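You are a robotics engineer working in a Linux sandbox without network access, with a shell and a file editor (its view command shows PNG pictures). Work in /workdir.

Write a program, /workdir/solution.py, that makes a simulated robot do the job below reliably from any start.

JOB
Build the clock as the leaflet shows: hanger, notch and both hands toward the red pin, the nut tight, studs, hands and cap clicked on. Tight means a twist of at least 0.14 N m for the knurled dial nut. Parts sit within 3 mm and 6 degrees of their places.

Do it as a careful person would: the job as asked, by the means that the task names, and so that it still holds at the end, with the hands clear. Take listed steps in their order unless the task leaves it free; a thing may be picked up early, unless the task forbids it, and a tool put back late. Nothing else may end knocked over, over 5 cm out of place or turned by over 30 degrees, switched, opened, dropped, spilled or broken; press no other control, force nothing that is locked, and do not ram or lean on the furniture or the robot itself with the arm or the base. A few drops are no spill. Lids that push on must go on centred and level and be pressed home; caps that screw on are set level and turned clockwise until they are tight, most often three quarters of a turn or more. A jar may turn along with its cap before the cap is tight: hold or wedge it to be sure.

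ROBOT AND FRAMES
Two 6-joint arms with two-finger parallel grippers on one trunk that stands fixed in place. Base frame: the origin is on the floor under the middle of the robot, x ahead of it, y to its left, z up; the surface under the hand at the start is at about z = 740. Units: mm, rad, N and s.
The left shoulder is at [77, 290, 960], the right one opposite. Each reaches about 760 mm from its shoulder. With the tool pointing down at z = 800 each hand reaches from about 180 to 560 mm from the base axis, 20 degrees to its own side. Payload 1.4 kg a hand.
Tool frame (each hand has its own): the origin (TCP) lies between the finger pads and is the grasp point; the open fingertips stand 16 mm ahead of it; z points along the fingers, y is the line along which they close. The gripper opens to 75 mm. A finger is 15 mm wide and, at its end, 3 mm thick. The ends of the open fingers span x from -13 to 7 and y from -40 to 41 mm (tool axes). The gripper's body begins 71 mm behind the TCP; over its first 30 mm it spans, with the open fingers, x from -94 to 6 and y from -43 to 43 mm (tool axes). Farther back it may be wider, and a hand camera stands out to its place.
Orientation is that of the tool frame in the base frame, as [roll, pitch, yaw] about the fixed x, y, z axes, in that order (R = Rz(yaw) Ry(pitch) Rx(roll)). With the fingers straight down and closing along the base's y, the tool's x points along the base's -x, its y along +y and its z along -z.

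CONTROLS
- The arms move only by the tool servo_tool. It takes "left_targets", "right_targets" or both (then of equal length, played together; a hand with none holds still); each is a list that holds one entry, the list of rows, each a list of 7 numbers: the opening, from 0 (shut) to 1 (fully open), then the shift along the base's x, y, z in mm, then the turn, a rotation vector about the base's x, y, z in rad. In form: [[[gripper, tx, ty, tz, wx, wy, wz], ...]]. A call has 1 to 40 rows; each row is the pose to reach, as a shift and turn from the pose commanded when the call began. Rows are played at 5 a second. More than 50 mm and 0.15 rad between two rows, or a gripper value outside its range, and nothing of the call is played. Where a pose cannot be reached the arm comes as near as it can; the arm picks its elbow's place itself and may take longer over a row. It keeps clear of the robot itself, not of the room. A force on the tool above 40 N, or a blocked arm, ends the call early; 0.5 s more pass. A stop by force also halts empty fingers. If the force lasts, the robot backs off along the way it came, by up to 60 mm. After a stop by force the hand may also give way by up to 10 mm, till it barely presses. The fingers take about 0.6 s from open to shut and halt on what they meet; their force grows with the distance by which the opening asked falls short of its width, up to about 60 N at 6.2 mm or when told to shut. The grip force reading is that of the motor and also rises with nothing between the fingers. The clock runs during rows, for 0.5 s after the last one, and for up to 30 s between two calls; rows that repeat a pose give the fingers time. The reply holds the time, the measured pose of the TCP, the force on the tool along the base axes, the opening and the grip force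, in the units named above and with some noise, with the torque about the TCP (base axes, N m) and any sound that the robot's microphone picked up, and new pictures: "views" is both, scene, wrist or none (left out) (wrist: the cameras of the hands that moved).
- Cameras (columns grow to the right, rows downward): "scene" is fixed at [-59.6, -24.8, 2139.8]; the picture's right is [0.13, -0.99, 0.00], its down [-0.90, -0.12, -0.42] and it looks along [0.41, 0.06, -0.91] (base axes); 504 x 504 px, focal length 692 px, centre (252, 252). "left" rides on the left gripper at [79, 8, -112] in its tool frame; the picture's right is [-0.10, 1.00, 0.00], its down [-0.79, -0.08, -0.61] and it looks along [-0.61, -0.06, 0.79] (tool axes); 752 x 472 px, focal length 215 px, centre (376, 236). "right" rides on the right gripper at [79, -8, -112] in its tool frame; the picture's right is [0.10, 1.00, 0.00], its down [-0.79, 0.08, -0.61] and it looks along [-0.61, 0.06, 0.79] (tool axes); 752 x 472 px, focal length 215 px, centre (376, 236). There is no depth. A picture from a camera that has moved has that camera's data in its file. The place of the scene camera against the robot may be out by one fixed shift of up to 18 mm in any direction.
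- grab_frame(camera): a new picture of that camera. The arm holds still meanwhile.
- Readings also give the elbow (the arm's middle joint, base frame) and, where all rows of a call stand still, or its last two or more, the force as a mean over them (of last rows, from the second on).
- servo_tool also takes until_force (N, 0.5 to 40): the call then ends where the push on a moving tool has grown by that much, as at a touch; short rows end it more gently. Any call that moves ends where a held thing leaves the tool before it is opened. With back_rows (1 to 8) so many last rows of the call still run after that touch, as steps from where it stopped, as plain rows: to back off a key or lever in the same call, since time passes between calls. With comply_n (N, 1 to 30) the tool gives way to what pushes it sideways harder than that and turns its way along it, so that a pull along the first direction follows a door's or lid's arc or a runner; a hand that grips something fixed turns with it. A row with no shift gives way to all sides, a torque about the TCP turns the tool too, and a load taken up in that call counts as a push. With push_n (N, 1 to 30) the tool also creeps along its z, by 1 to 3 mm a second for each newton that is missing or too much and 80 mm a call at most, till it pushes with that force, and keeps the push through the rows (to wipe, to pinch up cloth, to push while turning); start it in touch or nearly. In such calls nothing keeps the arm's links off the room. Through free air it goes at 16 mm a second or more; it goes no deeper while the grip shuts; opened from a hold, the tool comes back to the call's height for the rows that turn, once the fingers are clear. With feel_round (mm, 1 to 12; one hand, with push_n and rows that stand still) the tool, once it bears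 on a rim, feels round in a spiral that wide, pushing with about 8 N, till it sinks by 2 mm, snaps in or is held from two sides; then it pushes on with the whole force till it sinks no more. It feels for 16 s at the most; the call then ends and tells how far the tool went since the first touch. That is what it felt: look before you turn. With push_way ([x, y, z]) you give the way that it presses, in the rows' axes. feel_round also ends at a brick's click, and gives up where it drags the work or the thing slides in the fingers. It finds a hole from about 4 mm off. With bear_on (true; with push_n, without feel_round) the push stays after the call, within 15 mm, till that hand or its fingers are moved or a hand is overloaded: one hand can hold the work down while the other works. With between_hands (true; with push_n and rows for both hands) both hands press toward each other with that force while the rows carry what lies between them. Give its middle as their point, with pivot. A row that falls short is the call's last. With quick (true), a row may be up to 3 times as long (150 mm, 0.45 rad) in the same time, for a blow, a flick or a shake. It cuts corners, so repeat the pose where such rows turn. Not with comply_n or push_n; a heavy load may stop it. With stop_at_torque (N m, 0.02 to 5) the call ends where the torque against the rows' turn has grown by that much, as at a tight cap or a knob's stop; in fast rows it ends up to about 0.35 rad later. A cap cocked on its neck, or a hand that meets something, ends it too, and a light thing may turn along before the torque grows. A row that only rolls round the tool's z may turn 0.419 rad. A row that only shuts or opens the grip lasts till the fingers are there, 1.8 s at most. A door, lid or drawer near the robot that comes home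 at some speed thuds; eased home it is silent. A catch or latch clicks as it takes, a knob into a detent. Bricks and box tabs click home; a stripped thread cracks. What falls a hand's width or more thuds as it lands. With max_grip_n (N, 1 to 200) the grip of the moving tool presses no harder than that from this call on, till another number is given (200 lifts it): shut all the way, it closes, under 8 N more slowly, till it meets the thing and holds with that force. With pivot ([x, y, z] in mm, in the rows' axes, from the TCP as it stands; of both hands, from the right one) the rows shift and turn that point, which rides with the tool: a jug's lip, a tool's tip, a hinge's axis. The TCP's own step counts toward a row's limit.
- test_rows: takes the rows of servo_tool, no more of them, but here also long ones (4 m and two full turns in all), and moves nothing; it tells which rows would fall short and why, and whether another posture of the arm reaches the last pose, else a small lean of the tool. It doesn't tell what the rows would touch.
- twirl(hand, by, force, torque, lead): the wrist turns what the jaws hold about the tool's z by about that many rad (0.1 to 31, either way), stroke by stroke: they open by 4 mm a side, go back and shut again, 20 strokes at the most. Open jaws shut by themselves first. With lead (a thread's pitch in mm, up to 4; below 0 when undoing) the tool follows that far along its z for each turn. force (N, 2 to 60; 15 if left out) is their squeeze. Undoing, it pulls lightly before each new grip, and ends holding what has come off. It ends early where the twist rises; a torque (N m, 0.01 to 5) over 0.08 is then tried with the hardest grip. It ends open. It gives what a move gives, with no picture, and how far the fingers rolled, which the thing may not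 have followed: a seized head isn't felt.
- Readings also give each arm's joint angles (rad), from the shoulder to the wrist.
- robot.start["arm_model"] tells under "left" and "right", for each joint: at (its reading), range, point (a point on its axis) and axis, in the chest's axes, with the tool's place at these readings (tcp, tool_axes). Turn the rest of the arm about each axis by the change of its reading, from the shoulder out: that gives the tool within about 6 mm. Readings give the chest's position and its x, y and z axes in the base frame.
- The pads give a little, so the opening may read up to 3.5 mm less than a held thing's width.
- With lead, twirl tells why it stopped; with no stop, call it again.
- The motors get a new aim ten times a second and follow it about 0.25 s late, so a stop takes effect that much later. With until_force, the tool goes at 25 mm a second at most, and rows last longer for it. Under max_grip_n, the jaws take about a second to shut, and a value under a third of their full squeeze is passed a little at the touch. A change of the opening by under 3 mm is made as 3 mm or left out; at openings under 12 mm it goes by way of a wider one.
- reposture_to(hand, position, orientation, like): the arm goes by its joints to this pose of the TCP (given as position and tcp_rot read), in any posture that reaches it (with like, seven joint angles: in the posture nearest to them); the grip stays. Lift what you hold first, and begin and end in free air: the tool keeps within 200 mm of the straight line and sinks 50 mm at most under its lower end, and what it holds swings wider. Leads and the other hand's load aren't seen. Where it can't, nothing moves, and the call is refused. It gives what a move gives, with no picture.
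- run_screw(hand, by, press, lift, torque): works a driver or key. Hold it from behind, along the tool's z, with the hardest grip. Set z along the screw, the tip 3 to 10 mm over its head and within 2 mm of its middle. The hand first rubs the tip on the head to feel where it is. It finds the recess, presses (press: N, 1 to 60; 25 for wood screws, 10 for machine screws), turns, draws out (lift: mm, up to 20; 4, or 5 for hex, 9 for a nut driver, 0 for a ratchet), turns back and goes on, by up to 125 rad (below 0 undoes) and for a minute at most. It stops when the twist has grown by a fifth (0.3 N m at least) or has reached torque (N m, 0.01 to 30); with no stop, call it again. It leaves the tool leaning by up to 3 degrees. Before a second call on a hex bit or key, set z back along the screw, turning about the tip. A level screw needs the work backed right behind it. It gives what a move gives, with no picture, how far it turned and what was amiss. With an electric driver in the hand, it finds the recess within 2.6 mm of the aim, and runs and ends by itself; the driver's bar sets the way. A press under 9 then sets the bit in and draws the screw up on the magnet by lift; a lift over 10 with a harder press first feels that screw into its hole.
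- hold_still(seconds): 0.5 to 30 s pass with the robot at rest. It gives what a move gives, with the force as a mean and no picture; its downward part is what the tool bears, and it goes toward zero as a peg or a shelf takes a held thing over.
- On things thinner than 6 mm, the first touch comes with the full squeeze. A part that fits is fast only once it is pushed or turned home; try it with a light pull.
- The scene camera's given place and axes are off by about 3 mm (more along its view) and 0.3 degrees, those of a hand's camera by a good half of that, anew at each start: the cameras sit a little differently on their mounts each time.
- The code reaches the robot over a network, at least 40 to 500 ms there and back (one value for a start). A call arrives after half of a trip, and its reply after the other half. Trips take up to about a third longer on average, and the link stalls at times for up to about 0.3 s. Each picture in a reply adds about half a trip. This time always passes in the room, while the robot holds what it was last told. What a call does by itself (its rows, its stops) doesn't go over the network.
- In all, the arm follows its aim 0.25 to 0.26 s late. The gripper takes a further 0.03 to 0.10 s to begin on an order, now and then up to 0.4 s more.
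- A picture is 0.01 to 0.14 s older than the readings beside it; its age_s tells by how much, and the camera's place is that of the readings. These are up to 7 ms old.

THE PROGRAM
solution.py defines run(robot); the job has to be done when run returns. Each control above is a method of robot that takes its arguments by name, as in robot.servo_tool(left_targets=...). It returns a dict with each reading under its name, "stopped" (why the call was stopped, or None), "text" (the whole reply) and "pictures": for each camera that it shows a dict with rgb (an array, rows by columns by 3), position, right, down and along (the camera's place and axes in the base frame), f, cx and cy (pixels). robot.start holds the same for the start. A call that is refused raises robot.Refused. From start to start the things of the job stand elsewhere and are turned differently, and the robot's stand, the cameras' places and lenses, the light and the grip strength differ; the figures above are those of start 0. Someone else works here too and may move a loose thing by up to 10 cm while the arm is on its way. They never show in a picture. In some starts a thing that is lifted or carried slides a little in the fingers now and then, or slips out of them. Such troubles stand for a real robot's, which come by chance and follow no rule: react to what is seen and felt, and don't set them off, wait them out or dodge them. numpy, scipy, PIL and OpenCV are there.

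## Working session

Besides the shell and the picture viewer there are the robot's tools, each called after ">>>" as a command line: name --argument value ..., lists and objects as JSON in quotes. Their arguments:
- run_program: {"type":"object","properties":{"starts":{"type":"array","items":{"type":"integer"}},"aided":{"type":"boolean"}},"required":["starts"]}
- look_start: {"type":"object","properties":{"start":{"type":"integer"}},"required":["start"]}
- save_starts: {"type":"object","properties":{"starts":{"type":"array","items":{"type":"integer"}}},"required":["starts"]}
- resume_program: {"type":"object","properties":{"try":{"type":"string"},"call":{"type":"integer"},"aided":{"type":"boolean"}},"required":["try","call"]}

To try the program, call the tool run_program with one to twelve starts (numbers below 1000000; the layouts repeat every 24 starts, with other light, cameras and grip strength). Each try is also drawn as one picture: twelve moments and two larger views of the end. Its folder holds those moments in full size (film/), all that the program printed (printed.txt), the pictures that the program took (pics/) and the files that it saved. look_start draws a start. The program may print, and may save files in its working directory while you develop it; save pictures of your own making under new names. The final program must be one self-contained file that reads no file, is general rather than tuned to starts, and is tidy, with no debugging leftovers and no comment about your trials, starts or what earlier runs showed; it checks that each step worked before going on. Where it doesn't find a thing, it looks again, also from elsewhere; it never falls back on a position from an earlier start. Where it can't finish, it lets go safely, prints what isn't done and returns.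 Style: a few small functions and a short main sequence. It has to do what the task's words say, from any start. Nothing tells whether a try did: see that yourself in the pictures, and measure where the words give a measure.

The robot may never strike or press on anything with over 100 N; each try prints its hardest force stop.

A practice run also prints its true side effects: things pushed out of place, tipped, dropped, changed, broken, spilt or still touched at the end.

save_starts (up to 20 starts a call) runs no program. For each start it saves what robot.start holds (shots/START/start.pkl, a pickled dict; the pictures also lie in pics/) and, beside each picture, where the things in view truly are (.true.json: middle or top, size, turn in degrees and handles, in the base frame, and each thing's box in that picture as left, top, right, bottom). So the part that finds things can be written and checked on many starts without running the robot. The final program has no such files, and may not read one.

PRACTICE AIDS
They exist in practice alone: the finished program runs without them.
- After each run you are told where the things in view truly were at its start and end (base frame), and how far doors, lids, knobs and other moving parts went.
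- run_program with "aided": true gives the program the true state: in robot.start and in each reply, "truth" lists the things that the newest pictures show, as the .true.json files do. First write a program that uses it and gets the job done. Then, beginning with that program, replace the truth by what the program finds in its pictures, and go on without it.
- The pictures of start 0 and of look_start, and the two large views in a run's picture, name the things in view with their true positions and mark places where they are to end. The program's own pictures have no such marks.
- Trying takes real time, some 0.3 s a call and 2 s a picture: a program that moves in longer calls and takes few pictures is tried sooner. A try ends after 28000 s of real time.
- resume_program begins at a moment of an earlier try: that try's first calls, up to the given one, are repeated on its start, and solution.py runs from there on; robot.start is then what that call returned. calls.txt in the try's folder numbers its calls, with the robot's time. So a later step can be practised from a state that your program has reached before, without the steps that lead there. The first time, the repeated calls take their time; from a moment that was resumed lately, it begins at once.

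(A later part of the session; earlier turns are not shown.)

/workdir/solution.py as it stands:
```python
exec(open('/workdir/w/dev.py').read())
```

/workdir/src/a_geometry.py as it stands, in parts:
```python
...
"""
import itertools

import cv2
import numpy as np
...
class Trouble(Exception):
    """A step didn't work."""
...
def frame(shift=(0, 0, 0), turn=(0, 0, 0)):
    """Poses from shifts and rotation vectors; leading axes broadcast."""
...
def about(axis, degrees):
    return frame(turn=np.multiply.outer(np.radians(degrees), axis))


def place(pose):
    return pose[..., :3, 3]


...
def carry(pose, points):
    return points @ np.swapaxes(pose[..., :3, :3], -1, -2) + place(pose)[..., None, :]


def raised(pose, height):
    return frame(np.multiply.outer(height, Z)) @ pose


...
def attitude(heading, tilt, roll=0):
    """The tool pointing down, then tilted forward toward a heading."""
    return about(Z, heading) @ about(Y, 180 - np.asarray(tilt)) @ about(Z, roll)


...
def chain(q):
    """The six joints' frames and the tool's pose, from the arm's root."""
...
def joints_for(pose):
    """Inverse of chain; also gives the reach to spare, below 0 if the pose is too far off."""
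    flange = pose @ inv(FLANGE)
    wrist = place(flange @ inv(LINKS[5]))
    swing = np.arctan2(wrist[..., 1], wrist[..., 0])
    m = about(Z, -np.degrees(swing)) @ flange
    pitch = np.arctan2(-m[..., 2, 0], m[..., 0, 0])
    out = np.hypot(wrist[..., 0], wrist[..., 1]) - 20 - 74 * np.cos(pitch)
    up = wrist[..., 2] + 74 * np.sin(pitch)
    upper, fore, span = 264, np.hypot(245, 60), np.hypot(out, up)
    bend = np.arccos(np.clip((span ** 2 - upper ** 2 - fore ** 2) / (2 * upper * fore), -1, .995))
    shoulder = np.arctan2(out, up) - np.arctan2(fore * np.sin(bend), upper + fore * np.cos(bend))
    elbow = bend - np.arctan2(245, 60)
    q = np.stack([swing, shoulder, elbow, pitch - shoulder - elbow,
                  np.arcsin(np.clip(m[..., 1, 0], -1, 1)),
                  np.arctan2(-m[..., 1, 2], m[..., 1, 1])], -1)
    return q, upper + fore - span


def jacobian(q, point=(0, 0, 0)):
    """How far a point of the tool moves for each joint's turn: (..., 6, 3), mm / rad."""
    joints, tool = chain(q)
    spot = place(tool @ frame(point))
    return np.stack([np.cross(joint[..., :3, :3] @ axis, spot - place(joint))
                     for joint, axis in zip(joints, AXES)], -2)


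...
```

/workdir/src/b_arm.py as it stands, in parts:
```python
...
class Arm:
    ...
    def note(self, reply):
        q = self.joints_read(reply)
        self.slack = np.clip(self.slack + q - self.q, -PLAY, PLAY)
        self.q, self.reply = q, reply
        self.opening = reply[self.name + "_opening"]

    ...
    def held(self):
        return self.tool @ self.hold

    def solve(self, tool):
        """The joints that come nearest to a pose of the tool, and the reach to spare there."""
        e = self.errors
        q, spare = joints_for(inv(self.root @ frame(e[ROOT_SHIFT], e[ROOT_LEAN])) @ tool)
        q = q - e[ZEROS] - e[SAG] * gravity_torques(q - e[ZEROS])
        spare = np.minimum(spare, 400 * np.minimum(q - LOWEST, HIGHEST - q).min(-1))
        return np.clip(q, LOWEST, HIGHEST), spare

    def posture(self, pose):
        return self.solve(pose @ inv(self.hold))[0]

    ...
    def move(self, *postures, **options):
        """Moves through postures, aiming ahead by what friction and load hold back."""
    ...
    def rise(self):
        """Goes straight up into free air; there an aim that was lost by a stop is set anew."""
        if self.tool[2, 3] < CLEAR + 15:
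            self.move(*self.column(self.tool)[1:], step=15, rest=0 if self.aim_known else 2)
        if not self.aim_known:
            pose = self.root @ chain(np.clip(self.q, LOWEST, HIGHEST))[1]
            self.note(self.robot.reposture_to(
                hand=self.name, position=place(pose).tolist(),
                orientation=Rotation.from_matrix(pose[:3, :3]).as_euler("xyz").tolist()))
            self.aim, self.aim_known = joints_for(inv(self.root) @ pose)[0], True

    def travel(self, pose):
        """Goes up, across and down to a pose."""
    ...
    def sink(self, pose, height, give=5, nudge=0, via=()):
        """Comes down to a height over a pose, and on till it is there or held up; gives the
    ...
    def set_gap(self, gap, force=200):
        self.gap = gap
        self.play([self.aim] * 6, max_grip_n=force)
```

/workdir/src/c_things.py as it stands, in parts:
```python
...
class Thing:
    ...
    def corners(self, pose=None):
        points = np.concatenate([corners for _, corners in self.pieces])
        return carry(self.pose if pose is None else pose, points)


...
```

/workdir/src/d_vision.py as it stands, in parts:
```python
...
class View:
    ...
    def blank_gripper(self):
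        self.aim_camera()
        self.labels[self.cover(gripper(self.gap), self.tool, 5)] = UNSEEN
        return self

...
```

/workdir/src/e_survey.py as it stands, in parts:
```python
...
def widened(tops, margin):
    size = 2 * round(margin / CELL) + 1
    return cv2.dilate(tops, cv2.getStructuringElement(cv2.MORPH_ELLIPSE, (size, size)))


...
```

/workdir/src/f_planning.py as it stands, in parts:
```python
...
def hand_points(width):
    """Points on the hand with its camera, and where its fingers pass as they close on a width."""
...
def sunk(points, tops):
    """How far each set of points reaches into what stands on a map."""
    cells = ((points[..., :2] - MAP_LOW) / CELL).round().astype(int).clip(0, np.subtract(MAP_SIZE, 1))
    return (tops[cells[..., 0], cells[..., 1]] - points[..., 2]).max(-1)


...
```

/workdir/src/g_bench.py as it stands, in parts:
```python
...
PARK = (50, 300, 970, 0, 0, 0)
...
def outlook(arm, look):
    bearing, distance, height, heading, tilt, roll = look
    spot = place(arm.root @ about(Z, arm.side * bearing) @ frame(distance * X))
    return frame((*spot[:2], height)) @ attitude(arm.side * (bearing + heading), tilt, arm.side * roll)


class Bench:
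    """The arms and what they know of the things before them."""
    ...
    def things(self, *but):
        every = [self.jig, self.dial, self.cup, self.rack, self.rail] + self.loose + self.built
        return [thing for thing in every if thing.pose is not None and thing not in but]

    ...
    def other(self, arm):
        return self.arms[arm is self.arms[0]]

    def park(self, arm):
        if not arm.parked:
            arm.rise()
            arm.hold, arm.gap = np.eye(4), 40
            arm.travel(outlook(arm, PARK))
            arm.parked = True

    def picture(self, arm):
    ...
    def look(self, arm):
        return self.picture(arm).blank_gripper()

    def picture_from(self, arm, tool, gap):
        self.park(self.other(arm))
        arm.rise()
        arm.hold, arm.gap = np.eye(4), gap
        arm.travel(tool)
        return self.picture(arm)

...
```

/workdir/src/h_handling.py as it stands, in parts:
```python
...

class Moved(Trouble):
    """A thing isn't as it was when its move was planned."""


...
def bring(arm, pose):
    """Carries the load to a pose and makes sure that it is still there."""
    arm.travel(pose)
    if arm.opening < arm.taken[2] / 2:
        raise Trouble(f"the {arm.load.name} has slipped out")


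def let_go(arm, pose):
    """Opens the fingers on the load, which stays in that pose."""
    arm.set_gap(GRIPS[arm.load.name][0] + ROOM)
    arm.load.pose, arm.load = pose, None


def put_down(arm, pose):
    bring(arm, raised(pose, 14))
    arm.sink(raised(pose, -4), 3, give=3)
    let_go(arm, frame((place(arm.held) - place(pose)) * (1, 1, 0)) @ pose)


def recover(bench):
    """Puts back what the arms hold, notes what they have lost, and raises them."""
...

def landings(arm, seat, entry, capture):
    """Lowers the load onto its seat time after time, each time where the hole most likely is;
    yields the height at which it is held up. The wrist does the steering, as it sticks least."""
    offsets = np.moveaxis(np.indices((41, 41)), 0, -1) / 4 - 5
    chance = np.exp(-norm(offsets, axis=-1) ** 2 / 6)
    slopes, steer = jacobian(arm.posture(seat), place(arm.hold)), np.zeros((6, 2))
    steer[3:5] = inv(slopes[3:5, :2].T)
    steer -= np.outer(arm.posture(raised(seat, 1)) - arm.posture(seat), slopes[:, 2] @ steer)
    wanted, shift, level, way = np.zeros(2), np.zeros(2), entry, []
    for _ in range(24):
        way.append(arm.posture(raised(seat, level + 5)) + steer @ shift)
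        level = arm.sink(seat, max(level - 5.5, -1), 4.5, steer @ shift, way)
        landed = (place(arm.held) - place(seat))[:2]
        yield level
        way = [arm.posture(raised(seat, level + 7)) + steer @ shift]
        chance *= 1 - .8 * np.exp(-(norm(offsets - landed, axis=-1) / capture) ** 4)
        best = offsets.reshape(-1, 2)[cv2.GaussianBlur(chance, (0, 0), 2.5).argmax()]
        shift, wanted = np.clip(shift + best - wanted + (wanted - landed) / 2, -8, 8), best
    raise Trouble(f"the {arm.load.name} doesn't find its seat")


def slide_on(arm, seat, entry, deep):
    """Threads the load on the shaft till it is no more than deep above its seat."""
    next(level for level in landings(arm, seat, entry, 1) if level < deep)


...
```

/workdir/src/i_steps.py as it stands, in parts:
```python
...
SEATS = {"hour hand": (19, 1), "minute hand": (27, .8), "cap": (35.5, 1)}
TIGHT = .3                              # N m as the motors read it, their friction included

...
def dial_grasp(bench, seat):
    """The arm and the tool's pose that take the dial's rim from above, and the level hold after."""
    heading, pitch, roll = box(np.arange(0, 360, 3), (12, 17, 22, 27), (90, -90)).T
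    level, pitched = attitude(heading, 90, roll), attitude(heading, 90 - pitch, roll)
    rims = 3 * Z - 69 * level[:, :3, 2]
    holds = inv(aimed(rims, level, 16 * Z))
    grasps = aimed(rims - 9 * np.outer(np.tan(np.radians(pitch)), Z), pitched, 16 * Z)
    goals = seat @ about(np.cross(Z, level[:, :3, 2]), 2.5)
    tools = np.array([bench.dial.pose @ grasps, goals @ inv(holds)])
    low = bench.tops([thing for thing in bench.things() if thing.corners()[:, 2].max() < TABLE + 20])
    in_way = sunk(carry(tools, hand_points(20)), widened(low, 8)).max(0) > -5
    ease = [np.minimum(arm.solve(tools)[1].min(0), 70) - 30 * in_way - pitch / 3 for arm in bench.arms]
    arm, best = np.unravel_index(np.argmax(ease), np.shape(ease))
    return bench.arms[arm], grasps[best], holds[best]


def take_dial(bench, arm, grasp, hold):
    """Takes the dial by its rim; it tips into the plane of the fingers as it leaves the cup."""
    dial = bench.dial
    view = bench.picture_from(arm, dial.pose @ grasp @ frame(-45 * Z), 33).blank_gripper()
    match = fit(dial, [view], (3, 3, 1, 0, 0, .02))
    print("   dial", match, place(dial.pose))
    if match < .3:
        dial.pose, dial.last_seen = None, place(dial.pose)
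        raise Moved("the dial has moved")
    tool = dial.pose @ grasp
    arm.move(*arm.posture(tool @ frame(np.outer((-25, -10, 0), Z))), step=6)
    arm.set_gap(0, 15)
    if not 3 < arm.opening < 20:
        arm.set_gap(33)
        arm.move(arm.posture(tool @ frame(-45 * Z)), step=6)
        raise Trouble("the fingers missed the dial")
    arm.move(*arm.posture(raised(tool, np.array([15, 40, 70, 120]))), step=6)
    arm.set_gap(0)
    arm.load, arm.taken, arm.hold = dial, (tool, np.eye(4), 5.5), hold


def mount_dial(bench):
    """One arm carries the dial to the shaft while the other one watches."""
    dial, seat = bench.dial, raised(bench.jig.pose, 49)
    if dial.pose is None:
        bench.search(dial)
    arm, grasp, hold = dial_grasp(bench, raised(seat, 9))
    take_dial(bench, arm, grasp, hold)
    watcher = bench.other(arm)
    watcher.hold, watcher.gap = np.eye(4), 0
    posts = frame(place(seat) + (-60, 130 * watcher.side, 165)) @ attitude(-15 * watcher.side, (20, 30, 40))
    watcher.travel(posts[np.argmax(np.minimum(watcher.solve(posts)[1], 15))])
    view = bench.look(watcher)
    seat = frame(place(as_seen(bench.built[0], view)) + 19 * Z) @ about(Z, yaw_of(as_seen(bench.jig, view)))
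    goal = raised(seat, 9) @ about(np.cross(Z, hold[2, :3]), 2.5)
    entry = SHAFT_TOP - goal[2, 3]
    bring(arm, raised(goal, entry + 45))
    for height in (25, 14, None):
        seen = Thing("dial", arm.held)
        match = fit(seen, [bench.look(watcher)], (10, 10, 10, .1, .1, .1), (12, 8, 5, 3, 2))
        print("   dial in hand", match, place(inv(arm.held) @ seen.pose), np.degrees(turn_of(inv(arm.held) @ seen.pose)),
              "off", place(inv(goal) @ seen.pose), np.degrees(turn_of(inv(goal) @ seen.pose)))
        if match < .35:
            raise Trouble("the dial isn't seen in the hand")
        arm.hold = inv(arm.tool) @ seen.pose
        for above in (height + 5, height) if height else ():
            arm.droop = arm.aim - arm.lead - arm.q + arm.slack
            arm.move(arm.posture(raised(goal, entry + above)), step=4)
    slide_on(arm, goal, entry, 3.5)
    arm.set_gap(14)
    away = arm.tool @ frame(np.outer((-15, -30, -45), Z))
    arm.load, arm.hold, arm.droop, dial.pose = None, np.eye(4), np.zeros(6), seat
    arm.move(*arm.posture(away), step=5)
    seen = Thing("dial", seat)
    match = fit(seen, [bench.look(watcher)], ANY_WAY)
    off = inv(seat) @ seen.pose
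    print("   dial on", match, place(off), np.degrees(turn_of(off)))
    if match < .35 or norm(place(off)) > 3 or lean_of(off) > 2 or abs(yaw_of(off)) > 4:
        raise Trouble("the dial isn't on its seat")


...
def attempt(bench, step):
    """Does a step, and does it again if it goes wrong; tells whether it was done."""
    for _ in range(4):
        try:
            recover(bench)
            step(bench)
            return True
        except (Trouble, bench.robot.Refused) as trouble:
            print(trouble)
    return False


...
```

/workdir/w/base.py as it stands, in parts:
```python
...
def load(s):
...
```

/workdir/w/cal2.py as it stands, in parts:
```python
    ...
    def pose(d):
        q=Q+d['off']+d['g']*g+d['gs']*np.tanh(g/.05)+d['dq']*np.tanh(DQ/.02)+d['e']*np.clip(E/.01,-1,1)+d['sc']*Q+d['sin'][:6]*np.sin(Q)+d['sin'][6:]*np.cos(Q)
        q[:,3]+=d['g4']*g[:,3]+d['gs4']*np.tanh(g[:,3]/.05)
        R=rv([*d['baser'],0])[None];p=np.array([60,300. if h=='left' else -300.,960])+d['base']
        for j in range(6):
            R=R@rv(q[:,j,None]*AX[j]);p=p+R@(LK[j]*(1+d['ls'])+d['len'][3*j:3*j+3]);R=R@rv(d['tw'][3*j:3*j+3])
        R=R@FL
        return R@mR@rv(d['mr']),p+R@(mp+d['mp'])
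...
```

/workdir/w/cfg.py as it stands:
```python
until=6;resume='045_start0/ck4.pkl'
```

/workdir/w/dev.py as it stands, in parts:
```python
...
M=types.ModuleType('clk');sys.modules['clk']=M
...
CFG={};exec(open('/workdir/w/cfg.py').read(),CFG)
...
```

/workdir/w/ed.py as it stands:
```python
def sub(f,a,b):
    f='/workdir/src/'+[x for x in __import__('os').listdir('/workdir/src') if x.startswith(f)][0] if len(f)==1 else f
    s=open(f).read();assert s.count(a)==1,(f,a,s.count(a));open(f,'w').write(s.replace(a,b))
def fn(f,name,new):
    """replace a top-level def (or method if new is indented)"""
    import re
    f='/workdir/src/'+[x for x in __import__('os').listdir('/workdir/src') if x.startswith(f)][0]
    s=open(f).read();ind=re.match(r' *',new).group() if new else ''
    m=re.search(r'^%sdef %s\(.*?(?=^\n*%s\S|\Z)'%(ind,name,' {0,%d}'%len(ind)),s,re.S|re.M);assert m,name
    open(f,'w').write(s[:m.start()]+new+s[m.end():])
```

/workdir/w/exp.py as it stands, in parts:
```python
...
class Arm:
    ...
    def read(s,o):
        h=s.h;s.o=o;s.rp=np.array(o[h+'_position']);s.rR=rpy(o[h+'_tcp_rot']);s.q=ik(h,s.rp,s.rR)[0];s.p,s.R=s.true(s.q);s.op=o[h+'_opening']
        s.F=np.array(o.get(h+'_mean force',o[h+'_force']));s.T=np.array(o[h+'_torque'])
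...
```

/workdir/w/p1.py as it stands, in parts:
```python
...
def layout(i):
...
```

View /workdir/runs/046_start0/film.png

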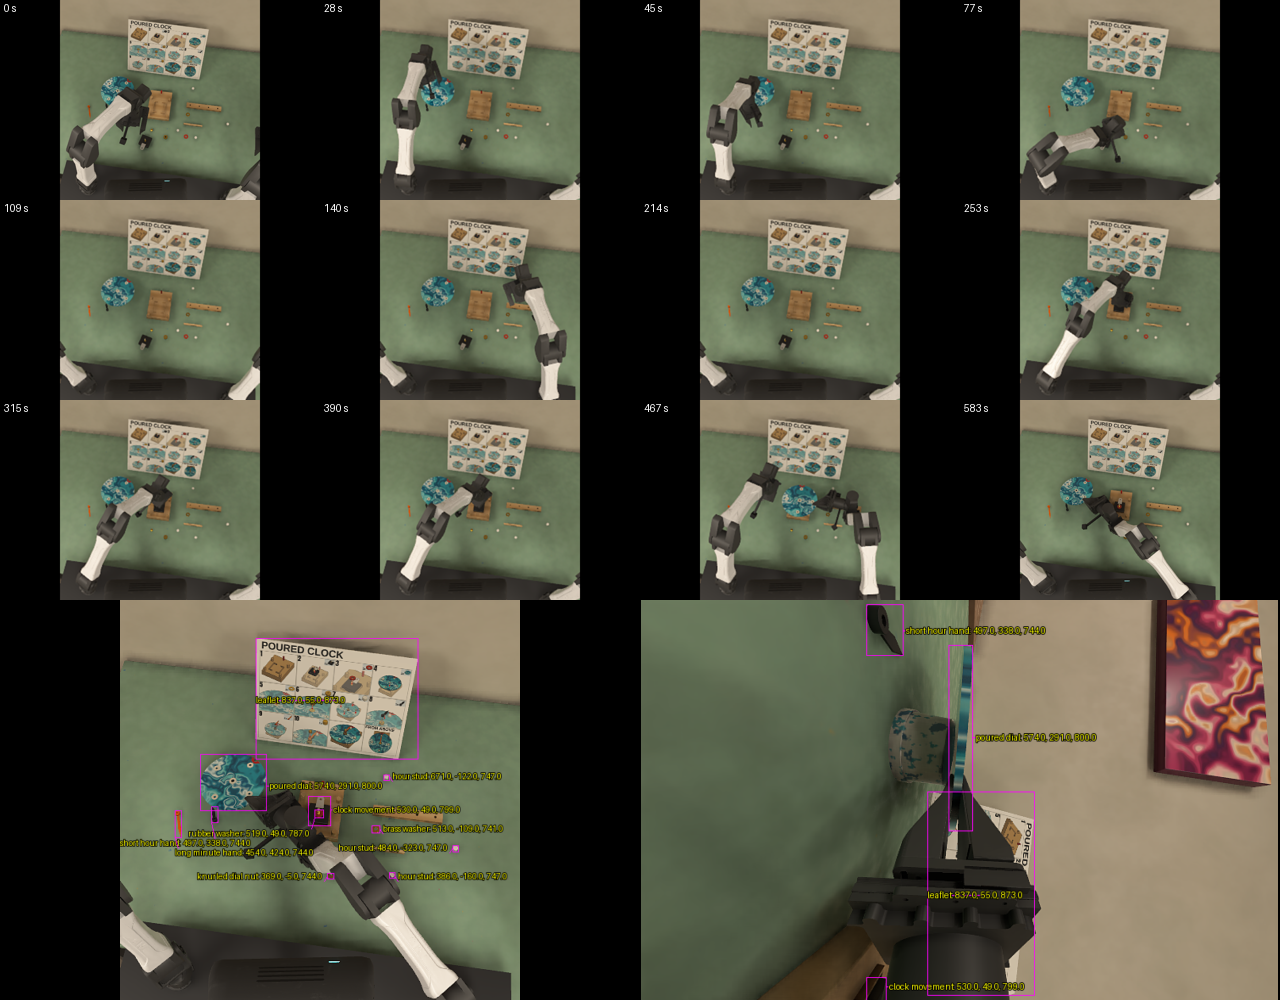

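```bash
cd /workdir; python - <<'EOF'
exec(open('/workdir/w/ed.py').read())
fn('b','sink','''    def sink(self, pose, height, give=5, nudges=np.zeros((1, 6)), via=()):
        """Comes down to a height over a pose, and on till it is there or held up; gives the
        height that is left. At the first stop the joints go through the nudges."""
        while True:
            self.move(*via, *self.posture(raised(pose, height)) + nudges, step=3)
            left = self.held[2, 3] - pose[2, 3]
            if left < .7 or left - height > give:
                return left
            height, nudges, via = height - np.clip(.75 * left, 1, 6), nudges[-1:], ()
''')
fn('h','landings','''def landings(arm, seat, entry, capture):
    """Lowers the load onto its seat time after time, each time where the hole most likely is,
    and rubs it round there; yields the height at which it is held up."""
    offsets = np.moveaxis(np.indices((41, 41)), 0, -1) / 4 - 5
    chance = np.exp(-norm(offsets, axis=-1) ** 2 / 6)
    slopes = jacobian(arm.posture(seat), place(arm.hold))
    steer = (np.linalg.pinv(slopes * NIMBLE[:, None]) * NIMBLE)[:2]
    wanted, shift, level, way = np.zeros(2), np.zeros(2), entry, []
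    for count in range(24):
        way.append(arm.posture(raised(seat, level + 5)) + shift @ steer)
        level = arm.sink(seat, max(level - 5.5, -3), 4.5, (shift + RUB * (count > 0)) @ steer, way)
        landed = (place(arm.held) - place(seat))[:2]
        yield level
        way = [arm.posture(raised(seat, level + 7)) + shift @ steer]
        chance *= 1 - .8 * np.exp(-(norm(offsets - landed, axis=-1) / capture) ** 4)
        best = offsets.reshape(-1, 2)[cv2.GaussianBlur(chance, (0, 0), 2.5).argmax()]
        shift, wanted = np.clip(shift + best - wanted + (wanted - landed) / 2, -6, 6), best
    raise Trouble(f"the {arm.load.name} doesn't find its seat")
''')
sub('h','''class Moved(''','''NIMBLE = np.array([.1, .3, .3, 1, 1, .2])       # how well each joint does for small steps
RUB = 1.3 * np.array([(0, 0), (1, 0), (0, 1), (-1, 0), (0, -1), (1, 0), (0, 0)])


class Moved(''')
fn('h','let_go','''def let_go(arm, pose):
    """Opens the fingers on the load, which stays in that pose."""
    arm.set_gap(GRIPS[arm.load.name][0] + ROOM)
    arm.load.pose, arm.load = pose, None


def let_go_of_dial(arm, pose, gap):
    """Opens the fingers that far and draws them off the dial's rim."""
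    arm.set_gap(gap)
    arm.load.pose, arm.load, arm.droop = pose, None, np.zeros(6)
    tool = arm.tool if gap < 20 else pose @ inv(arm.hold)
    arm.move(*arm.solve(tool @ frame(np.outer((0, -15, -30, -45), Z)))[0], step=6)
''')
sub('h','''    let_go(arm, frame((place(arm.held) - place(pose)) * (1, 1, 0)) @ pose)''','''    if arm.load.name == "dial":
        return let_go_of_dial(arm, pose, 33)
    let_go(arm, frame((place(arm.held) - place(pose)) * (1, 1, 0)) @ pose)''')
sub('i','''    low = bench.tops([thing for thing in bench.things() if thing.corners()[:, 2].max() < TABLE + 20])
    in_way = sunk(carry(tools, hand_points(20)), widened(low, 8)).max(0) > -5
    ease = [np.minimum(arm.solve(tools)[1].min(0), 70) - 30 * in_way - pitch / 3 for arm in bench.arms]
''','''    maps = [bench.tops(bench.things(bench.dial, bench.cup, *but)) for but in ([], [bench.jig] + bench.built)]
    near = np.max([sunk(carry(poses, hand_points(20)), widened(tops, 12))
                   for poses, tops in zip(tools, maps)], 0)
    ease = [np.minimum(arm.solve(tools)[1].min(0), 60) - 10 * np.maximum(near + 10, 0) - pitch / 3
            for arm in bench.arms]
''')
sub('i','''(tool, np.eye(4), 5.5), hold''','''(dial.pose, inv(grasp), 5.5), hold''')
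sub('i','''    slide_on(arm, goal, entry, 3.5)
    arm.set_gap(14)
    away = arm.tool @ frame(np.outer((-15, -30, -45), Z))
    arm.load, arm.hold, arm.droop, dial.pose = None, np.eye(4), np.zeros(6), seat
    arm.move(*arm.posture(away), step=5)
''','''    slide_on(arm, goal, entry, 6)
    let_go_of_dial(arm, seat, 14)
''')
sub('i','for height in (25, 14, None):','for height in (25, 12):')
sub('i','(height + 5, height) if height else ():','(height + 5, height):')
EOF
python w/p8.py | grep pitch; sed -n 14,26p runs/046_start0/calls.txt; head -3 runs/046_start0/calls.txt
```

```text
0 (580.0, 280.0) left head -20 up 0.9 pitch 27.0 spare 90.0 59.0 90.0 61.0 75.0 34.0 [-1.    1.18  0.27 -1.33  1.26  1.43]
1 (620.0, 340.0) left head -14 up 0.9 pitch 22.0 spare 99.0 74.0 109.0 77.0 94.0 55.0 [-0.85  1.21  0.18 -1.29  1.21  1.45]
2 (580.0, 240.0) left head -26 up 0.9 pitch 27.0 spare 87.0 67.0 87.0 76.0 97.0 58.0 [-1.05  1.21  0.18 -1.29  1.21  1.46]
4 (580.0, 340.0) left head -14 up 0.9 pitch 27.0 spare 93.0 60.0 93.0 50.0 58.0 15.0 [-0.94  1.16  0.34 -1.35  1.31  1.41]
5 (580.0, 380.0) left head -8 up 0.9 pitch 27.0 spare 96.0 67.0 96.0 42.0 45.0 0.0 [-0.87  1.14  0.4  -1.37  1.34  1.39]
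7 (620.0, 380.0) left head -8 up 0.9 pitch 22.0 spare 102.0 76.0 115.0 69.0 80.0 39.0 [-0.78  1.19  0.23 -1.31  1.25  1.44]
9 (620.0, 240.0) right head 46 up -1.0 pitch 12.0 spare 64.0 109.0 78.0 70.0 70.0 29.0 [ 0.14  1.19  0.23 -1.29  1.28 -1.71]
21 (580.0, 180.0) left head -35 up 0.9 pitch 22.0 spare 70.0 58.0 79.0 70.0 124.0 52.0 [-1.08  1.22  0.15 -1.3   1.08  1.49]
22 (580.0, 80.0) left head -35 up -1.0 pitch 17.0 spare 64.0 32.0 214.0 87.0 138.0 70.0 [-1.1   1.24  0.09 -1.26  1.09 -1.66]
14 33.3 s servo_tool
15 33.6 s grab_frame
16 39.0 s servo_tool
17 39.3 s grab_frame
18 41.4 s servo_tool
19 45.4 s servo_tool
20 45.7 s grab_frame
21 47.9 s servo_tool
22 52.9 s servo_tool
23 53.3 s grab_frame
24 57.4 s servo_tool
25 57.7 s grab_frame
26 65.5 s servo_tool
1 0.9 s reposture_to
2 2.0 s reposture_to
3 6.0 s servo_tool
```

```bash
cd /workdir; echo "until=9;resume='045_start0/ck4.pkl'" > w/cfg.py; python -c "
exec(open('/workdir/solution.py').read())"
```

```text
(no output)
```

>>> resume_program --try "045_start0" --call 172 --aided true

```text
start 0: the program ran to its end; ended at 569 s after 56 calls; force stops 0; side effects: none; picture: runs/047_start0/film.png
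truly, at the start (base frame, mm): clock movement middle [321.0, 99.0, 769.0], turned 75.0 degrees; poured dial middle [575.0, 285.0, 795.0], turned -125.0 degrees; rubber washer middle [388.0, -110.0, 741.0], turned 148.0 degrees; brass washer middle [513.0, -109.0, 741.0], turned 163.0 degrees; knurled dial nut middle [369.0, -5.0, 744.0], turned 168.0 degrees; hour stud middle [484.0, -323.0, 747.0], turned 104.0 degrees; hour stud middle [671.0, -122.0, 747.0], turned 149.0 degrees; hour stud middle [386.0, -160.0, 747.0], turned 162.0 degrees; hour stud middle [412.0, -64.0, 747.0], turned 130.0 degrees; short hour hand middle [497.0, 338.0, 744.0], turned -66.0 degrees; long minute hand middle [454.0, 424.0, 744.0], turned 110.0 degrees; centre cap middle [397.0, 73.0, 745.0], turned -75.0 degrees
truly, at the end (base frame, mm): clock movement middle [530.0, 50.0, 799.0], turned -90.0 degrees; poured dial middle [519.0, 50.0, 792.0], turned -90.0 degrees; brass washer middle [513.0, -109.0, 741.0], turned 163.0 degrees; knurled dial nut middle [369.0, -5.0, 744.0], turned 168.0 degrees; hour stud middle [484.0, -323.0, 747.0], turned 104.0 degrees; hour stud middle [671.0, -122.0, 747.0], turned 149.0 degrees; hour stud middle [386.0, -160.0, 747.0], turned 162.0 degrees; hour stud middle [412.0, -64.0, 747.0], turned 130.0 degrees; short hour hand middle [497.0, 338.0, 744.0], turned -66.0 degrees; long minute hand middle [454.0, 424.0, 744.0], turned 110.0 degrees; centre cap middle [397.0, 73.0, 745.0], turned -75.0 degrees
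the left arm stopped: out of reach
the left arm stopped: out of reach
the right arm stopped: out of reach
the right arm stopped: out of reach
END at step 4 of 15 calls 228 time 569.1 real 150
```

```bash
cd /workdir; cat runs/047_start0/log.txt | head -60 | cut -c1-170
```

```text
===== 4 the dial call 172 time 0 real 0
##    dial 0.63 [566.7 293.  795. ]
##    dial in hand 0.73 [ 3.  -0.3 -0.4] [0.2 0.1 0.1] off [-0.4 -1.4 69.9] [ 0.7  0.7 -0.2]
##    dial in hand 0.71 [ 0.5  1.  -0.1] [-0.   0.1  0. ] off [-2.1  0.2 58.4] [-0.5 -0.1  0.2]
195     sink l [-0.2 -1.9  0.3] F [0.4, 0.8, 0.3]
   !! 197 None None time: 484.2 | left_position: [395.1, 16.8, 808.1] | left_tcp_rot: [1.623, 0.065, 1.814] | left_force: [1.1, -0.6, -0.3] | left_torque: [0.05, 0.05, -0
## the left arm stopped: out of reach
   !! 198 None None time: 485.2 | left_position: [394.7, 17.1, 812.4] | left_tcp_rot: [1.623, 0.07, 1.813] | left_force: [1.2, -0.7, -1.7] | left_torque: [-0.01, 0.03, -0
## the left arm stopped: out of reach
##    dial 0.63 [508.8  56.6 789.5]
##    dial in hand 0.67 [-0.5  0.3 -2.4] [-0.2  0.3  1.5] off [-3.6 -1.1 65.3] [-1.2  1.1  1.6]
##    dial in hand 0.65 [-0.1 -0.6 -0.5] [ 0.2 -0.1 -0.1] off [-2.9 -1.2 55.6] [ 1.  -0.1 -0.3]
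221     sink r [-0.7  1.9  0.4] F [-0.5, -1.1, 0.3]
   !! 223 None None time: 549.9 | left_position: [462.5, 172.7, 957.1] | left_tcp_rot: [-3.103, 0.401, 2.899] | left_force: [-1.5, 0.9, 0.5] | left_torque: [0.0, 0.05, 0.
## the right arm stopped: out of reach
   !! 224 None None time: 551.0 | left_position: [462.5, 172.7, 957.1] | left_tcp_rot: [-3.103, 0.401, 2.899] | left_force: [-0.9, 0.6, -0.4] | left_torque: [-0.05, 0.04,
## the right arm stopped: out of reach
## END at step 4 of 15 calls 228 time 569.10 real 150
```

```bash
cd /workdir; sed -i "s/o\['text'\]\[:200\].replace('\\\\n',' | ')/' '.join(l for l in o['text'].split('\\\\n') if 'reach' in l)[:400]/" w/dev.py; grep -n "'   !!'" w/dev.py; ls runs/047_start0; tail -5 runs/047_start0/printed.txt; grep -rh "out of reach" runs/0[0-4]*/printed.txt | cut -c1-400 | sort | uniq -c | sort -rn | head -8
```

```text
25:            if o.get('stopped') or o.get('heard') or 'out of reach' in o['text']:log('   !!',s.n,o.get('stopped'),o.get('heard'),' '.join(l for l in o['text'].split('\n') if 'reach' in l)[:400] if 'out of reach' in o['text'] else '')
calls.txt
film
film.png
log.txt
pics
printed.txt
solution.py
times.txt
v175.pkl
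v181.pkl
v183.pkl
v186.pkl
v203.pkl
v209.pkl
v211.pkl
v214.pkl
the left arm stopped: out of reach
the left arm stopped: out of reach
the right arm stopped: out of reach
the right arm stopped: out of reach
END at step 4 of 15 calls 228 time 569.1 real 150
      3 the right arm stopped: out of reach
      2 the left arm stopped: out of reach
      1 right hand out of reach, approached as far as the arm can: row 24 (row 24: the arm would meet the other arm; short by 19.0 mm and 0.035 rad)
      1     assert 'out of reach' not in o['text'],o['text']
```

```bash
cd /workdir; python - <<'EOF'
exec(open('/workdir/w/ed.py').read())
sub('/workdir/w/dev.py',"if 'out of reach' in o['text'] else '')","if 'out of reach' in o['text'] else '',*([o['left_joint angles'],o['right_joint angles']] if 'out of reach' in o['text'] else []))")
EOF
python - <<'EOF'
import pickle
s=pickle.load(open('/workdir/shots/0/start.pkl','rb'))
for j in s['arm_model']['left']['joints'] if isinstance(s['arm_model']['left'],dict) and 'joints' in s['arm_model']['left'] else [s['arm_model']['left']]:print(j)
EOF
cat > w/cfg.py <<'EOF'
until=5;resume='045_start0/ck4.pkl';tries=1
EOF
python - <<'EOF'
exec(open('/workdir/w/ed.py').read())
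sub('i','for _ in range(4):\n        try:','for _ in range(TRIES):\n        try:')
sub('i','TIGHT = .3 ','TRIES = 4\nTIGHT = .3 ')
sub('/workdir/w/dev.py',"LOG=[]\n","LOG=[];M.TRIES=CFG.get('tries',M.TRIES)\n")
EOF
```

```text
{'at': [0.51156, 0.21677, 0.0, 1.58581, 1.33308, 1.56451, 0.50841], 'range': [[-2.58309, 3.01942], [-1.53589, 2.05949], [0.0, 0.0], [0.03491, 3.05433], [-1.53589, 1.53589], [0.03491, 3.10669], [-2.05949, 2.05949]], 'point': [[60.0, 300.0, -40.9], [77.4, 290.2, 0.0], [77.4, 290.2, 0.0], [126.9, 262.4, 257.8], [346.9, 138.9, 259.9], [381.7, 119.4, 186.2], [347.3, 138.4, 150.6]], 'axis': [[0.0, 0.0, -1.0], [0.4896, 0.872, 0.0], [0.0, 0.0, 0.0], [0.4896, 0.872, 0.0], [0.4896, 0.872, 0.0], [0.8719, -0.4896, 0.006], [-0.0021, 0.0084, 1.0]], 'slides': [False, False, False, False, False, False, False], 'tcp': [303.6, 137.5, 19.6], 'tool_axes': [[-1.0, 0.0033, -0.0021], [0.0033, 1.0, -0.0084], [0.0021, -0.0084, -1.0]]}
```

>>> resume_program --try "045_start0" --call 172 --aided true

```text
start 0: the program ran to its end; ended at 505 s after 32 calls; force stops 0; side effects: none; picture: runs/048_start0/film.png
truly, at the start (base frame, mm): clock movement middle [321.0, 99.0, 769.0], turned 75.0 degrees; poured dial middle [575.0, 285.0, 795.0], turned -125.0 degrees; rubber washer middle [388.0, -110.0, 741.0], turned 148.0 degrees; brass washer middle [513.0, -109.0, 741.0], turned 163.0 degrees; knurled dial nut middle [369.0, -5.0, 744.0], turned 168.0 degrees; hour stud middle [484.0, -323.0, 747.0], turned 104.0 degrees; hour stud middle [671.0, -122.0, 747.0], turned 149.0 degrees; hour stud middle [386.0, -160.0, 747.0], turned 162.0 degrees; hour stud middle [412.0, -64.0, 747.0], turned 130.0 degrees; short hour hand middle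 [497.0, 338.0, 744.0], turned -66.0 degrees; long minute hand middle [454.0, 424.0, 744.0], turned 110.0 degrees; centre cap middle [397.0, 73.0, 745.0], turned -75.0 degrees
truly, at the end (base frame, mm): clock movement middle [530.0, 51.0, 799.0], turned -90.0 degrees; poured dial middle [518.0, 50.0, 792.0], turned -91.0 degrees; brass washer middle [513.0, -109.0, 741.0], turned 163.0 degrees; hour stud middle [484.0, -323.0, 747.0], turned 104.0 degrees; hour stud middle [671.0, -122.0, 747.0], turned 149.0 degrees; hour stud middle [386.0, -160.0, 747.0], turned 162.0 degrees; short hour hand middle [497.0, 338.0, 744.0], turned -66.0 degrees; long minute hand middle [454.0, 424.0, 744.0], turned 110.0 degrees; centre cap middle [397.0, 73.0, 745.0], turned -75.0 degrees; leaflet middle [837.0, 55.0, 873.0], turned -91.0 degrees
the left arm stopped: out of reach
the left arm stopped: out of reach
END at step 4 of 15 calls 204 time 505.3 real 58
```

```bash
cd /workdir; cat runs/048_start0/log.txt | head -60 | cut -c1-400
```

```text
===== 4 the dial call 172 time 0 real 0
##    dial 0.64 [566.9 293.2 795. ]
##    dial in hand 0.70 [ 2.4 -2.3 -0.8] [ 0.3  0.3 -0.7] off [-1.6 -3.1 70.4] [ 0.9  1.  -1. ]
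##    dial in hand 0.72 [0.1 0.8 0.1] [-0.1 -0.   0. ] off [-1.7 -1.  57.5] [-0.2  0.1 -0.3]
193     sink l [ 1.2 -2.3 10.8] F [-0.8, 0.9, 1.1]
198     sink l [ 0.5 -0.9  1.3] F [-0.7, 1.2, 1.5]
   !! 200 None None left hand out of reach, approached as far as the arm can: row 9 (row 9: the arm would meet the robot's body; short by 7.0 mm and 0.0 rad) [1.107, 1.136, 0.0, 1.927, -1.288, 2.939, -1.292] [0.534, 0.546, 0.0, 1.216, 0.991, 1.681, 0.239]
## the left arm stopped: out of reach
   !! 201 None None left hand out of reach, approached as far as the arm can: row 1 (row 1: the arm would meet the robot's body; short by 4.0 mm and 0.0 rad) [1.107, 1.122, 0.0, 1.93, -1.288, 2.939, -1.293] [0.534, 0.546, 0.0, 1.216, 0.991, 1.681, 0.239]
## the left arm stopped: out of reach
## END at step 4 of 15 calls 204 time 505.30 real 58
```

```bash
cd /workdir; cat > w/t.py <<'EOF'
exec(open('/workdir/w/p1.py').read().split("if __name__")[0])
for name,side,p,r in(('l',1,[395.1, 16.8, 808.1],[1.623, 0.065, 1.814]),):
    T=frame(p,Rotation.from_euler('xyz',r).as_rotvec());root=frame((60,300*side,960))
    q,sp=joints_for(inv(root)@T);J,t=chain(q);print(q,sp,[place(root@j) for j in J])
    print(carry(T,box((-94,6,79),(0,),(-64,-166,-200))))
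done=set()
for i in range(24):
    A,J,D,cup,P,fx=layout(i);key=tuple(place(D.pose)[:2].round(-1).tolist())
    if key in done:continue
    done.add(key)
    b=Bench.__new__(Bench);b.arms=A;b.jig,b.dial,b.cup=J,D,cup;b.rack=b.rail=Thing('rack');b.loose=[];b.built=[Thing('movement',raised(J.pose,30))];b.leaflet=CELLS[...,0]>J.pose[0,3]+208
    seat=raised(J.pose,58);a,g,h=dial_grasp(b,seat);seat=seat@about(np.cross(Z,h[2,:3]),2.5)
    Js,_=chain(a.solve(seat@inv(h)@frame(-28*Z))[0]);print(i,key,a.name,[place(a.root@j).round() for j in Js[2:5]])
EOF
python w/t.py; grep -l "robot's body" runs/*/printed.txt runs/*/*.txt 2>/dev/null | head
```

```text
[-1.1   1.12  0.37 -1.26  1.34  1.28] 175.90845443940407 [array([ 60., 300., 960.]), array([ 69.01, 282.15, 960.  ]), array([ 175.95,   70.26, 1075.6 ]), array([211.86,  -0.89, 836.28]), array([244.35, -65.26, 819.62]), array([244.35, -65.26, 819.62])]
[[ 355.6   -89.42  817.54]
 [ 256.66 -113.62  822.85]
 [ 223.68 -121.68  824.62]
 [ 331.57    7.43  811.04]
 [ 232.63  -16.76  816.35]
 [ 199.65  -24.83  818.12]
 [ 314.03   78.13  806.3 ]
 [ 215.09   53.94  811.61]
 [ 182.1    45.87  813.38]]
0 (580.0, 280.0) left [array([ 187.,   71., 1066.]), array([228.,  -3., 829.]), array([263., -67., 817.])]
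1 (620.0, 340.0) left [array([ 222.,   91., 1060.]), array([282.,  14., 827.]), array([327., -43., 818.])]
2 (580.0, 240.0) left [array([ 177.,   63., 1059.]), array([220., -24., 827.]), array([253., -90., 818.])]
4 (580.0, 340.0) left [array([ 198.,   81., 1072.]), array([238.,  18., 831.]), array([277., -43., 817.])]
5 (580.0, 380.0) left [array([ 211.,   93., 1078.]), array([251.,  40., 834.]), array([293., -18., 817.])]
7 (620.0, 380.0) left [array([ 235.,  104., 1064.]), array([295.,  37., 828.]), array([343., -18., 817.])]
9 (620.0, 240.0) right [array([ 322., -281., 1064.]), array([ 413., -274.,  829.]), array([ 486., -268.,  817.])]
21 (580.0, 180.0) left [array([ 171.,   58., 1056.]), array([212., -30., 824.]), array([242., -97., 818.])]
22 (580.0, 80.0) left [array([ 169.,   56., 1053.]), array([212., -42., 824.]), array([ 242., -109.,  818.])]
runs/048_start0/log.txt
```

View /workdir/runs/048_start0/film.png

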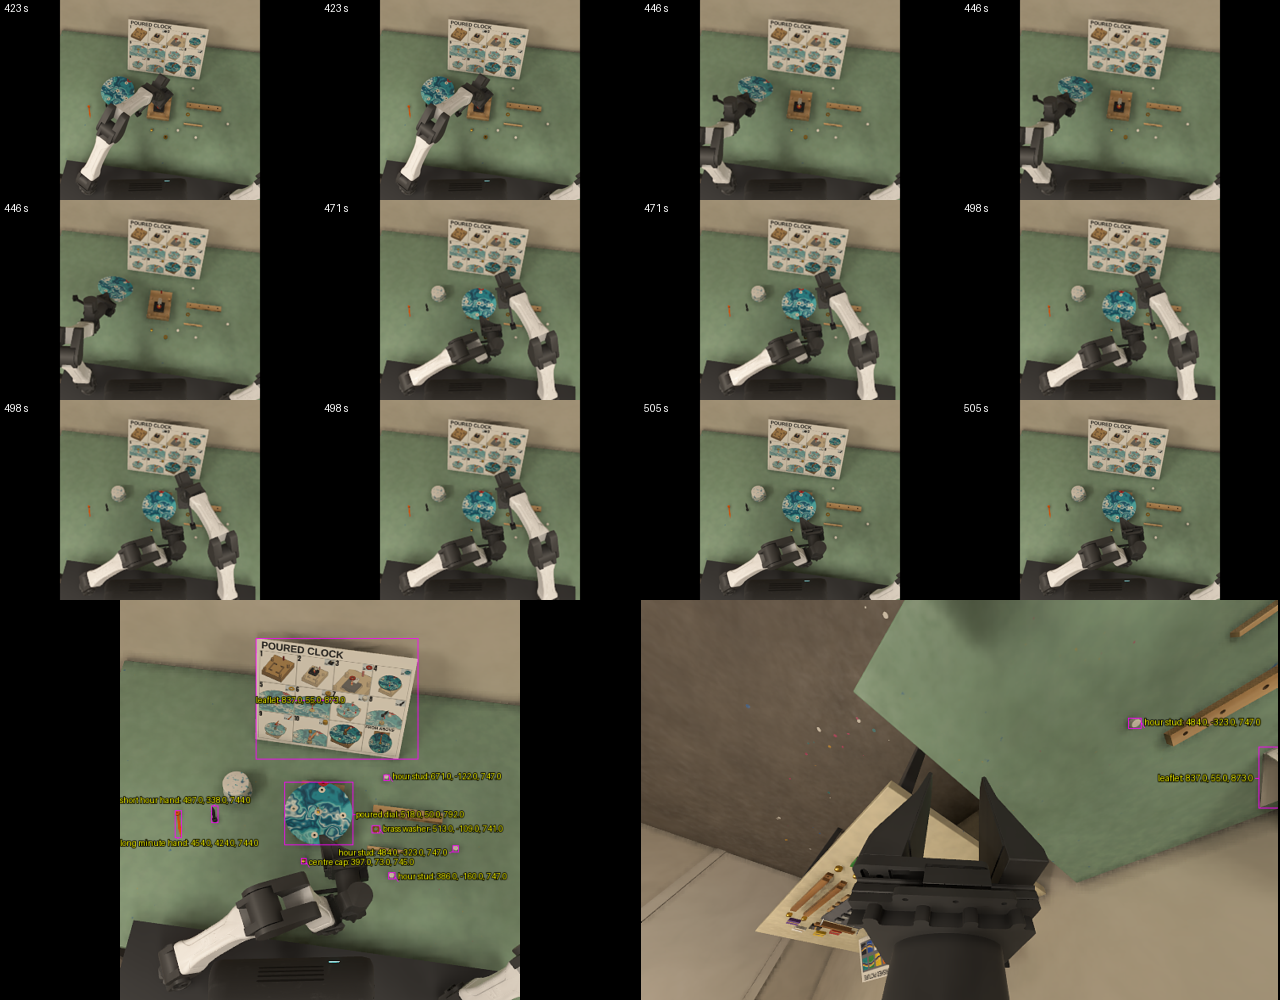

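```bash
cd /workdir; python - <<'EOF'
exec(open('/workdir/w/ed.py').read())
sub('a','''    """Inverse of chain; also gives the reach to spare, below 0 if the pose is too far off."""''','''    """Inverse of chain; also gives the room to spare, below 0 if the pose is too far off or
    brings the wrist too near to the trunk."""''')
sub('a','''    return q, upper + fore - span''','''    from_trunk = np.hypot(np.maximum((out + 20) * np.cos(swing) - 90, 0), np.maximum(up + 60, 0))
    return q, np.minimum(upper + fore - span, 2 * (from_trunk - 66))''')
sub('b','and the reach to spare there','and the room to spare there')
sub('h','(0, -15, -30, -45)','(0, -15, -32)')
sub('i','''    tools = np.array([bench.dial.pose @ grasps, goals @ inv(holds)])
    maps = [bench.tops(bench.things(bench.dial, bench.cup, *but)) for but in ([], [bench.jig] + bench.built)]
    near = np.max([sunk(carry(poses, hand_points(20)), widened(tops, 12))
                   for poses, tops in zip(tools, maps)], 0)
    ease = [np.minimum(arm.solve(tools)[1].min(0), 60) - 10 * np.maximum(near + 10, 0) - pitch / 3
            for arm in bench.arms]
''','''    tools = np.array([bench.dial.pose @ grasps, goals @ inv(holds)])
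    maps = [bench.tops(bench.things(bench.dial, bench.cup, *but)) for but in ([], [bench.jig] + bench.built)]
    near = np.max([sunk(carry(poses, hand_points(20)), widened(tops, 12))
                   for poses, tops in zip(tools, maps)], 0)
    tools = np.r_[tools, tools @ frame(-32 * Z)]
    ease = [np.minimum(arm.solve(tools)[1].min(0), 60) - 10 * np.maximum(near + 10, 0) - pitch / 3
            for arm in bench.arms]
''')
sub('i','frame(-45 * Z), 33)','frame(-38 * Z), 33)');sub('i','tool @ frame(-45 * Z)), step=6','tool @ frame(-38 * Z)), step=6')
EOF
sed -i 's/-45\*Z/-32*Z/g' w/p8.py; python w/p8.py | grep pitch
```

```text
0 (580.0, 280.0) right head 40 up 0.9 pitch 27.0 spare 55.0 85.0 53.0 74.0 127.0 60.0 [ 0.22  1.23  0.14 -1.3   1.09  1.49]
1 (620.0, 340.0) left head -14 up 0.9 pitch 22.0 spare 99.0 80.0 109.0 77.0 94.0 67.0 [-0.85  1.21  0.18 -1.29  1.21  1.45]
2 (580.0, 240.0) right head 40 up 0.9 pitch 27.0 spare 91.0 121.0 89.0 74.0 99.0 71.0 [ 0.11  1.21  0.18 -1.3   1.2   1.46]
4 (580.0, 340.0) right head 58 up -1.0 pitch 17.0 spare 27.0 59.0 35.0 63.0 63.0 36.0 [ 0.33  1.22  0.11 -1.2   1.29 -1.72]
5 (580.0, 380.0) left head -8 up 0.9 pitch 22.0 spare 35.0 15.0 108.0 42.0 45.0 13.0 [-0.87  1.14  0.4  -1.37  1.34  1.39]
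7 (620.0, 380.0) left head -8 up 0.9 pitch 22.0 spare 102.0 83.0 115.0 69.0 80.0 51.0 [-0.78  1.19  0.23 -1.31  1.25  1.44]
9 (620.0, 240.0) left head -29 up 0.9 pitch 22.0 spare 83.0 73.0 83.0 82.0 132.0 65.0 [-0.95  1.24  0.1  -1.28  1.05  1.49]
21 (580.0, 180.0) right head 37 up 0.9 pitch 27.0 spare 126.0 156.0 123.0 61.0 76.0 47.0 [-0.01  1.18  0.27 -1.33  1.26  1.43]
22 (580.0, 80.0) right head 28 up 1.0 pitch 17.0 spare 119.0 87.0 156.0 41.0 46.0 14.0 [-0.24  1.14  0.41 -1.38  1.34  1.39]
```

```bash
cd /workdir; echo "until=9;resume='045_start0/ck4.pkl';tries=2" > w/cfg.py; cat > w/l.sh <<'EOF'
#!/bin/bash
# show log of newest run(s): l.sh [pattern]
d=$(ls -d /workdir/runs/${1:-*}* | tail -1); cut -c1-${2:-190} $d/log.txt; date
EOF
chmod +x w/l.sh
```

```text
(no output)
```

>>> resume_program --try "045_start0" --call 172 --aided true

```text
start 0: the program ran to its end; ended at 463 s after 15 calls; force stops 0; side effects: clock dial is still touched; picture: runs/049_start0/film.png
truly, at the start (base frame, mm): clock movement middle [321.0, 99.0, 769.0], turned 75.0 degrees; poured dial middle [575.0, 285.0, 795.0], turned -125.0 degrees; rubber washer middle [388.0, -110.0, 741.0], turned 148.0 degrees; brass washer middle [513.0, -109.0, 741.0], turned 163.0 degrees; knurled dial nut middle [369.0, -5.0, 744.0], turned 168.0 degrees; hour stud middle [484.0, -323.0, 747.0], turned 104.0 degrees; hour stud middle [671.0, -122.0, 747.0], turned 149.0 degrees; hour stud middle [386.0, -160.0, 747.0], turned 162.0 degrees; hour stud middle [412.0, -64.0, 747.0], turned 130.0 degrees; short hour hand middle [497.0, 338.0, 744.0], turned -66.0 degrees; long minute hand middle [454.0, 424.0, 744.0], turned 110.0 degrees; centre cap middle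 [397.0, 73.0, 745.0], turned -75.0 degrees
truly, at the end (base frame, mm): clock movement middle [530.0, 50.0, 799.0], turned -90.0 degrees; poured dial middle [571.0, 269.0, 853.0], turned -124.0 degrees; rubber washer middle [519.0, 51.0, 787.0], turned 165.0 degrees; brass washer middle [513.0, -109.0, 741.0], turned 163.0 degrees; knurled dial nut middle [369.0, -5.0, 744.0], turned 168.0 degrees; hour stud middle [484.0, -323.0, 747.0], turned 104.0 degrees; hour stud middle [671.0, -122.0, 747.0], turned 149.0 degrees; hour stud middle [386.0, -160.0, 747.0], turned 162.0 degrees; hour stud middle [412.0, -64.0, 747.0], turned 130.0 degrees; short hour hand middle [497.0, 338.0, 744.0], turned -66.0 degrees; centre cap middle [397.0, 73.0, 745.0], turned -75.0 degrees; leaflet middle [837.0, 55.0, 873.0], turned -91.0 degrees
the left arm stopped: out of reach
it found no way there; nothing moved
it found no way there; nothing moved
it found no way there; nothing moved
it found no way there; nothing moved
it found no way there; nothing moved
END at step 4 of 15 calls 182 time 461.3 real 23
```

```bash
/workdir/w/l.sh
```

```text
===== 4 the dial call 172 time 0 real 0
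##    dial 0.72 [563.7 291.1 792.6]
   !! 182 None None left hand out of reach, approached as far as the arm can: row 18 (row 18: the arm would meet the other arm; short by 6.0 mm and 0.017 rad) [0.271, 0.368, 0.0, 1.48, 0.895
## the left arm stopped: out of reach
## it found no way there; nothing moved
## it found no way there; nothing moved
## it found no way there; nothing moved
## it found no way there; nothing moved
## it found no way there; nothing moved
## END at step 4 of 15 calls 182 time 461.30 real 23
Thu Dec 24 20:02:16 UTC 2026
```

```bash
cd /workdir; python - <<'EOF'
exec(open('/workdir/w/ed.py').read())
sub('a','import itertools\n','import itertools\nfrom contextlib import suppress\n')
sub('b','''            self.note(self.robot.reposture_to(
                hand=self.name, position=place(pose).tolist(),
                orientation=Rotation.from_matrix(pose[:3, :3]).as_euler("xyz").tolist()))
            self.aim, self.aim_known = joints_for(inv(self.root) @ pose)[0], True
''','''            with suppress(self.robot.Refused):
                self.note(self.robot.reposture_to(
                    hand=self.name, position=place(pose).tolist(),
                    orientation=Rotation.from_matrix(pose[:3, :3]).as_euler("xyz").tolist()))
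                self.aim, self.aim_known = joints_for(inv(self.root) @ pose)[0], True
''')
sub('b','''            arm''','') if 0 else 0
sub('i','''    take_dial(bench, arm, grasp, hold)
    watcher = bench.other(arm)
    watcher.hold, watcher.gap = np.eye(4), 0
    posts = frame(place(seat) + (-60, 130 * watcher.side, 165)) @ attitude(-15 * watcher.side, (20, 30, 40))
    watcher.travel(posts[np.argmax(np.minimum(watcher.solve(posts)[1], 15))])
    view = bench.look(watcher)
''','''    watcher = bench.other(arm)
    posts = frame(place(seat) + (-60, 130 * watcher.side, 165)) @ attitude(-15 * watcher.side, (20, 30, 40))
    post = posts[np.argmax(np.minimum(watcher.solve(posts)[1], 15))]
    view = bench.picture_from(watcher, post, 10).blank_gripper()
''')
sub('i','''    bring(arm, raised(goal, entry + 45))
''','''    take_dial(bench, arm, grasp, hold)
    bring(arm, raised(goal, entry + 45))
    watcher.travel(post)
''')
sub('g','''            arm.travel(outlook(arm, PARK))
            arm.parked = True''','''            arm.travel(outlook(arm, PARK))
            arm.rise()
            arm.parked = True''')
sub('g','''arm.hold, arm.gap = np.eye(4), 40
''','''arm.hold = np.eye(4)
''')
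EOF
grep -n "def park" -A8 src/g_bench.py
```

```text
44:    def park(self, arm):
45-        if not arm.parked:
46-            arm.rise()
47-            arm.hold = np.eye(4)
48-            arm.travel(outlook(arm, PARK))
49-            arm.rise()
50-            arm.parked = True
51-
52-    def picture(self, arm):
```

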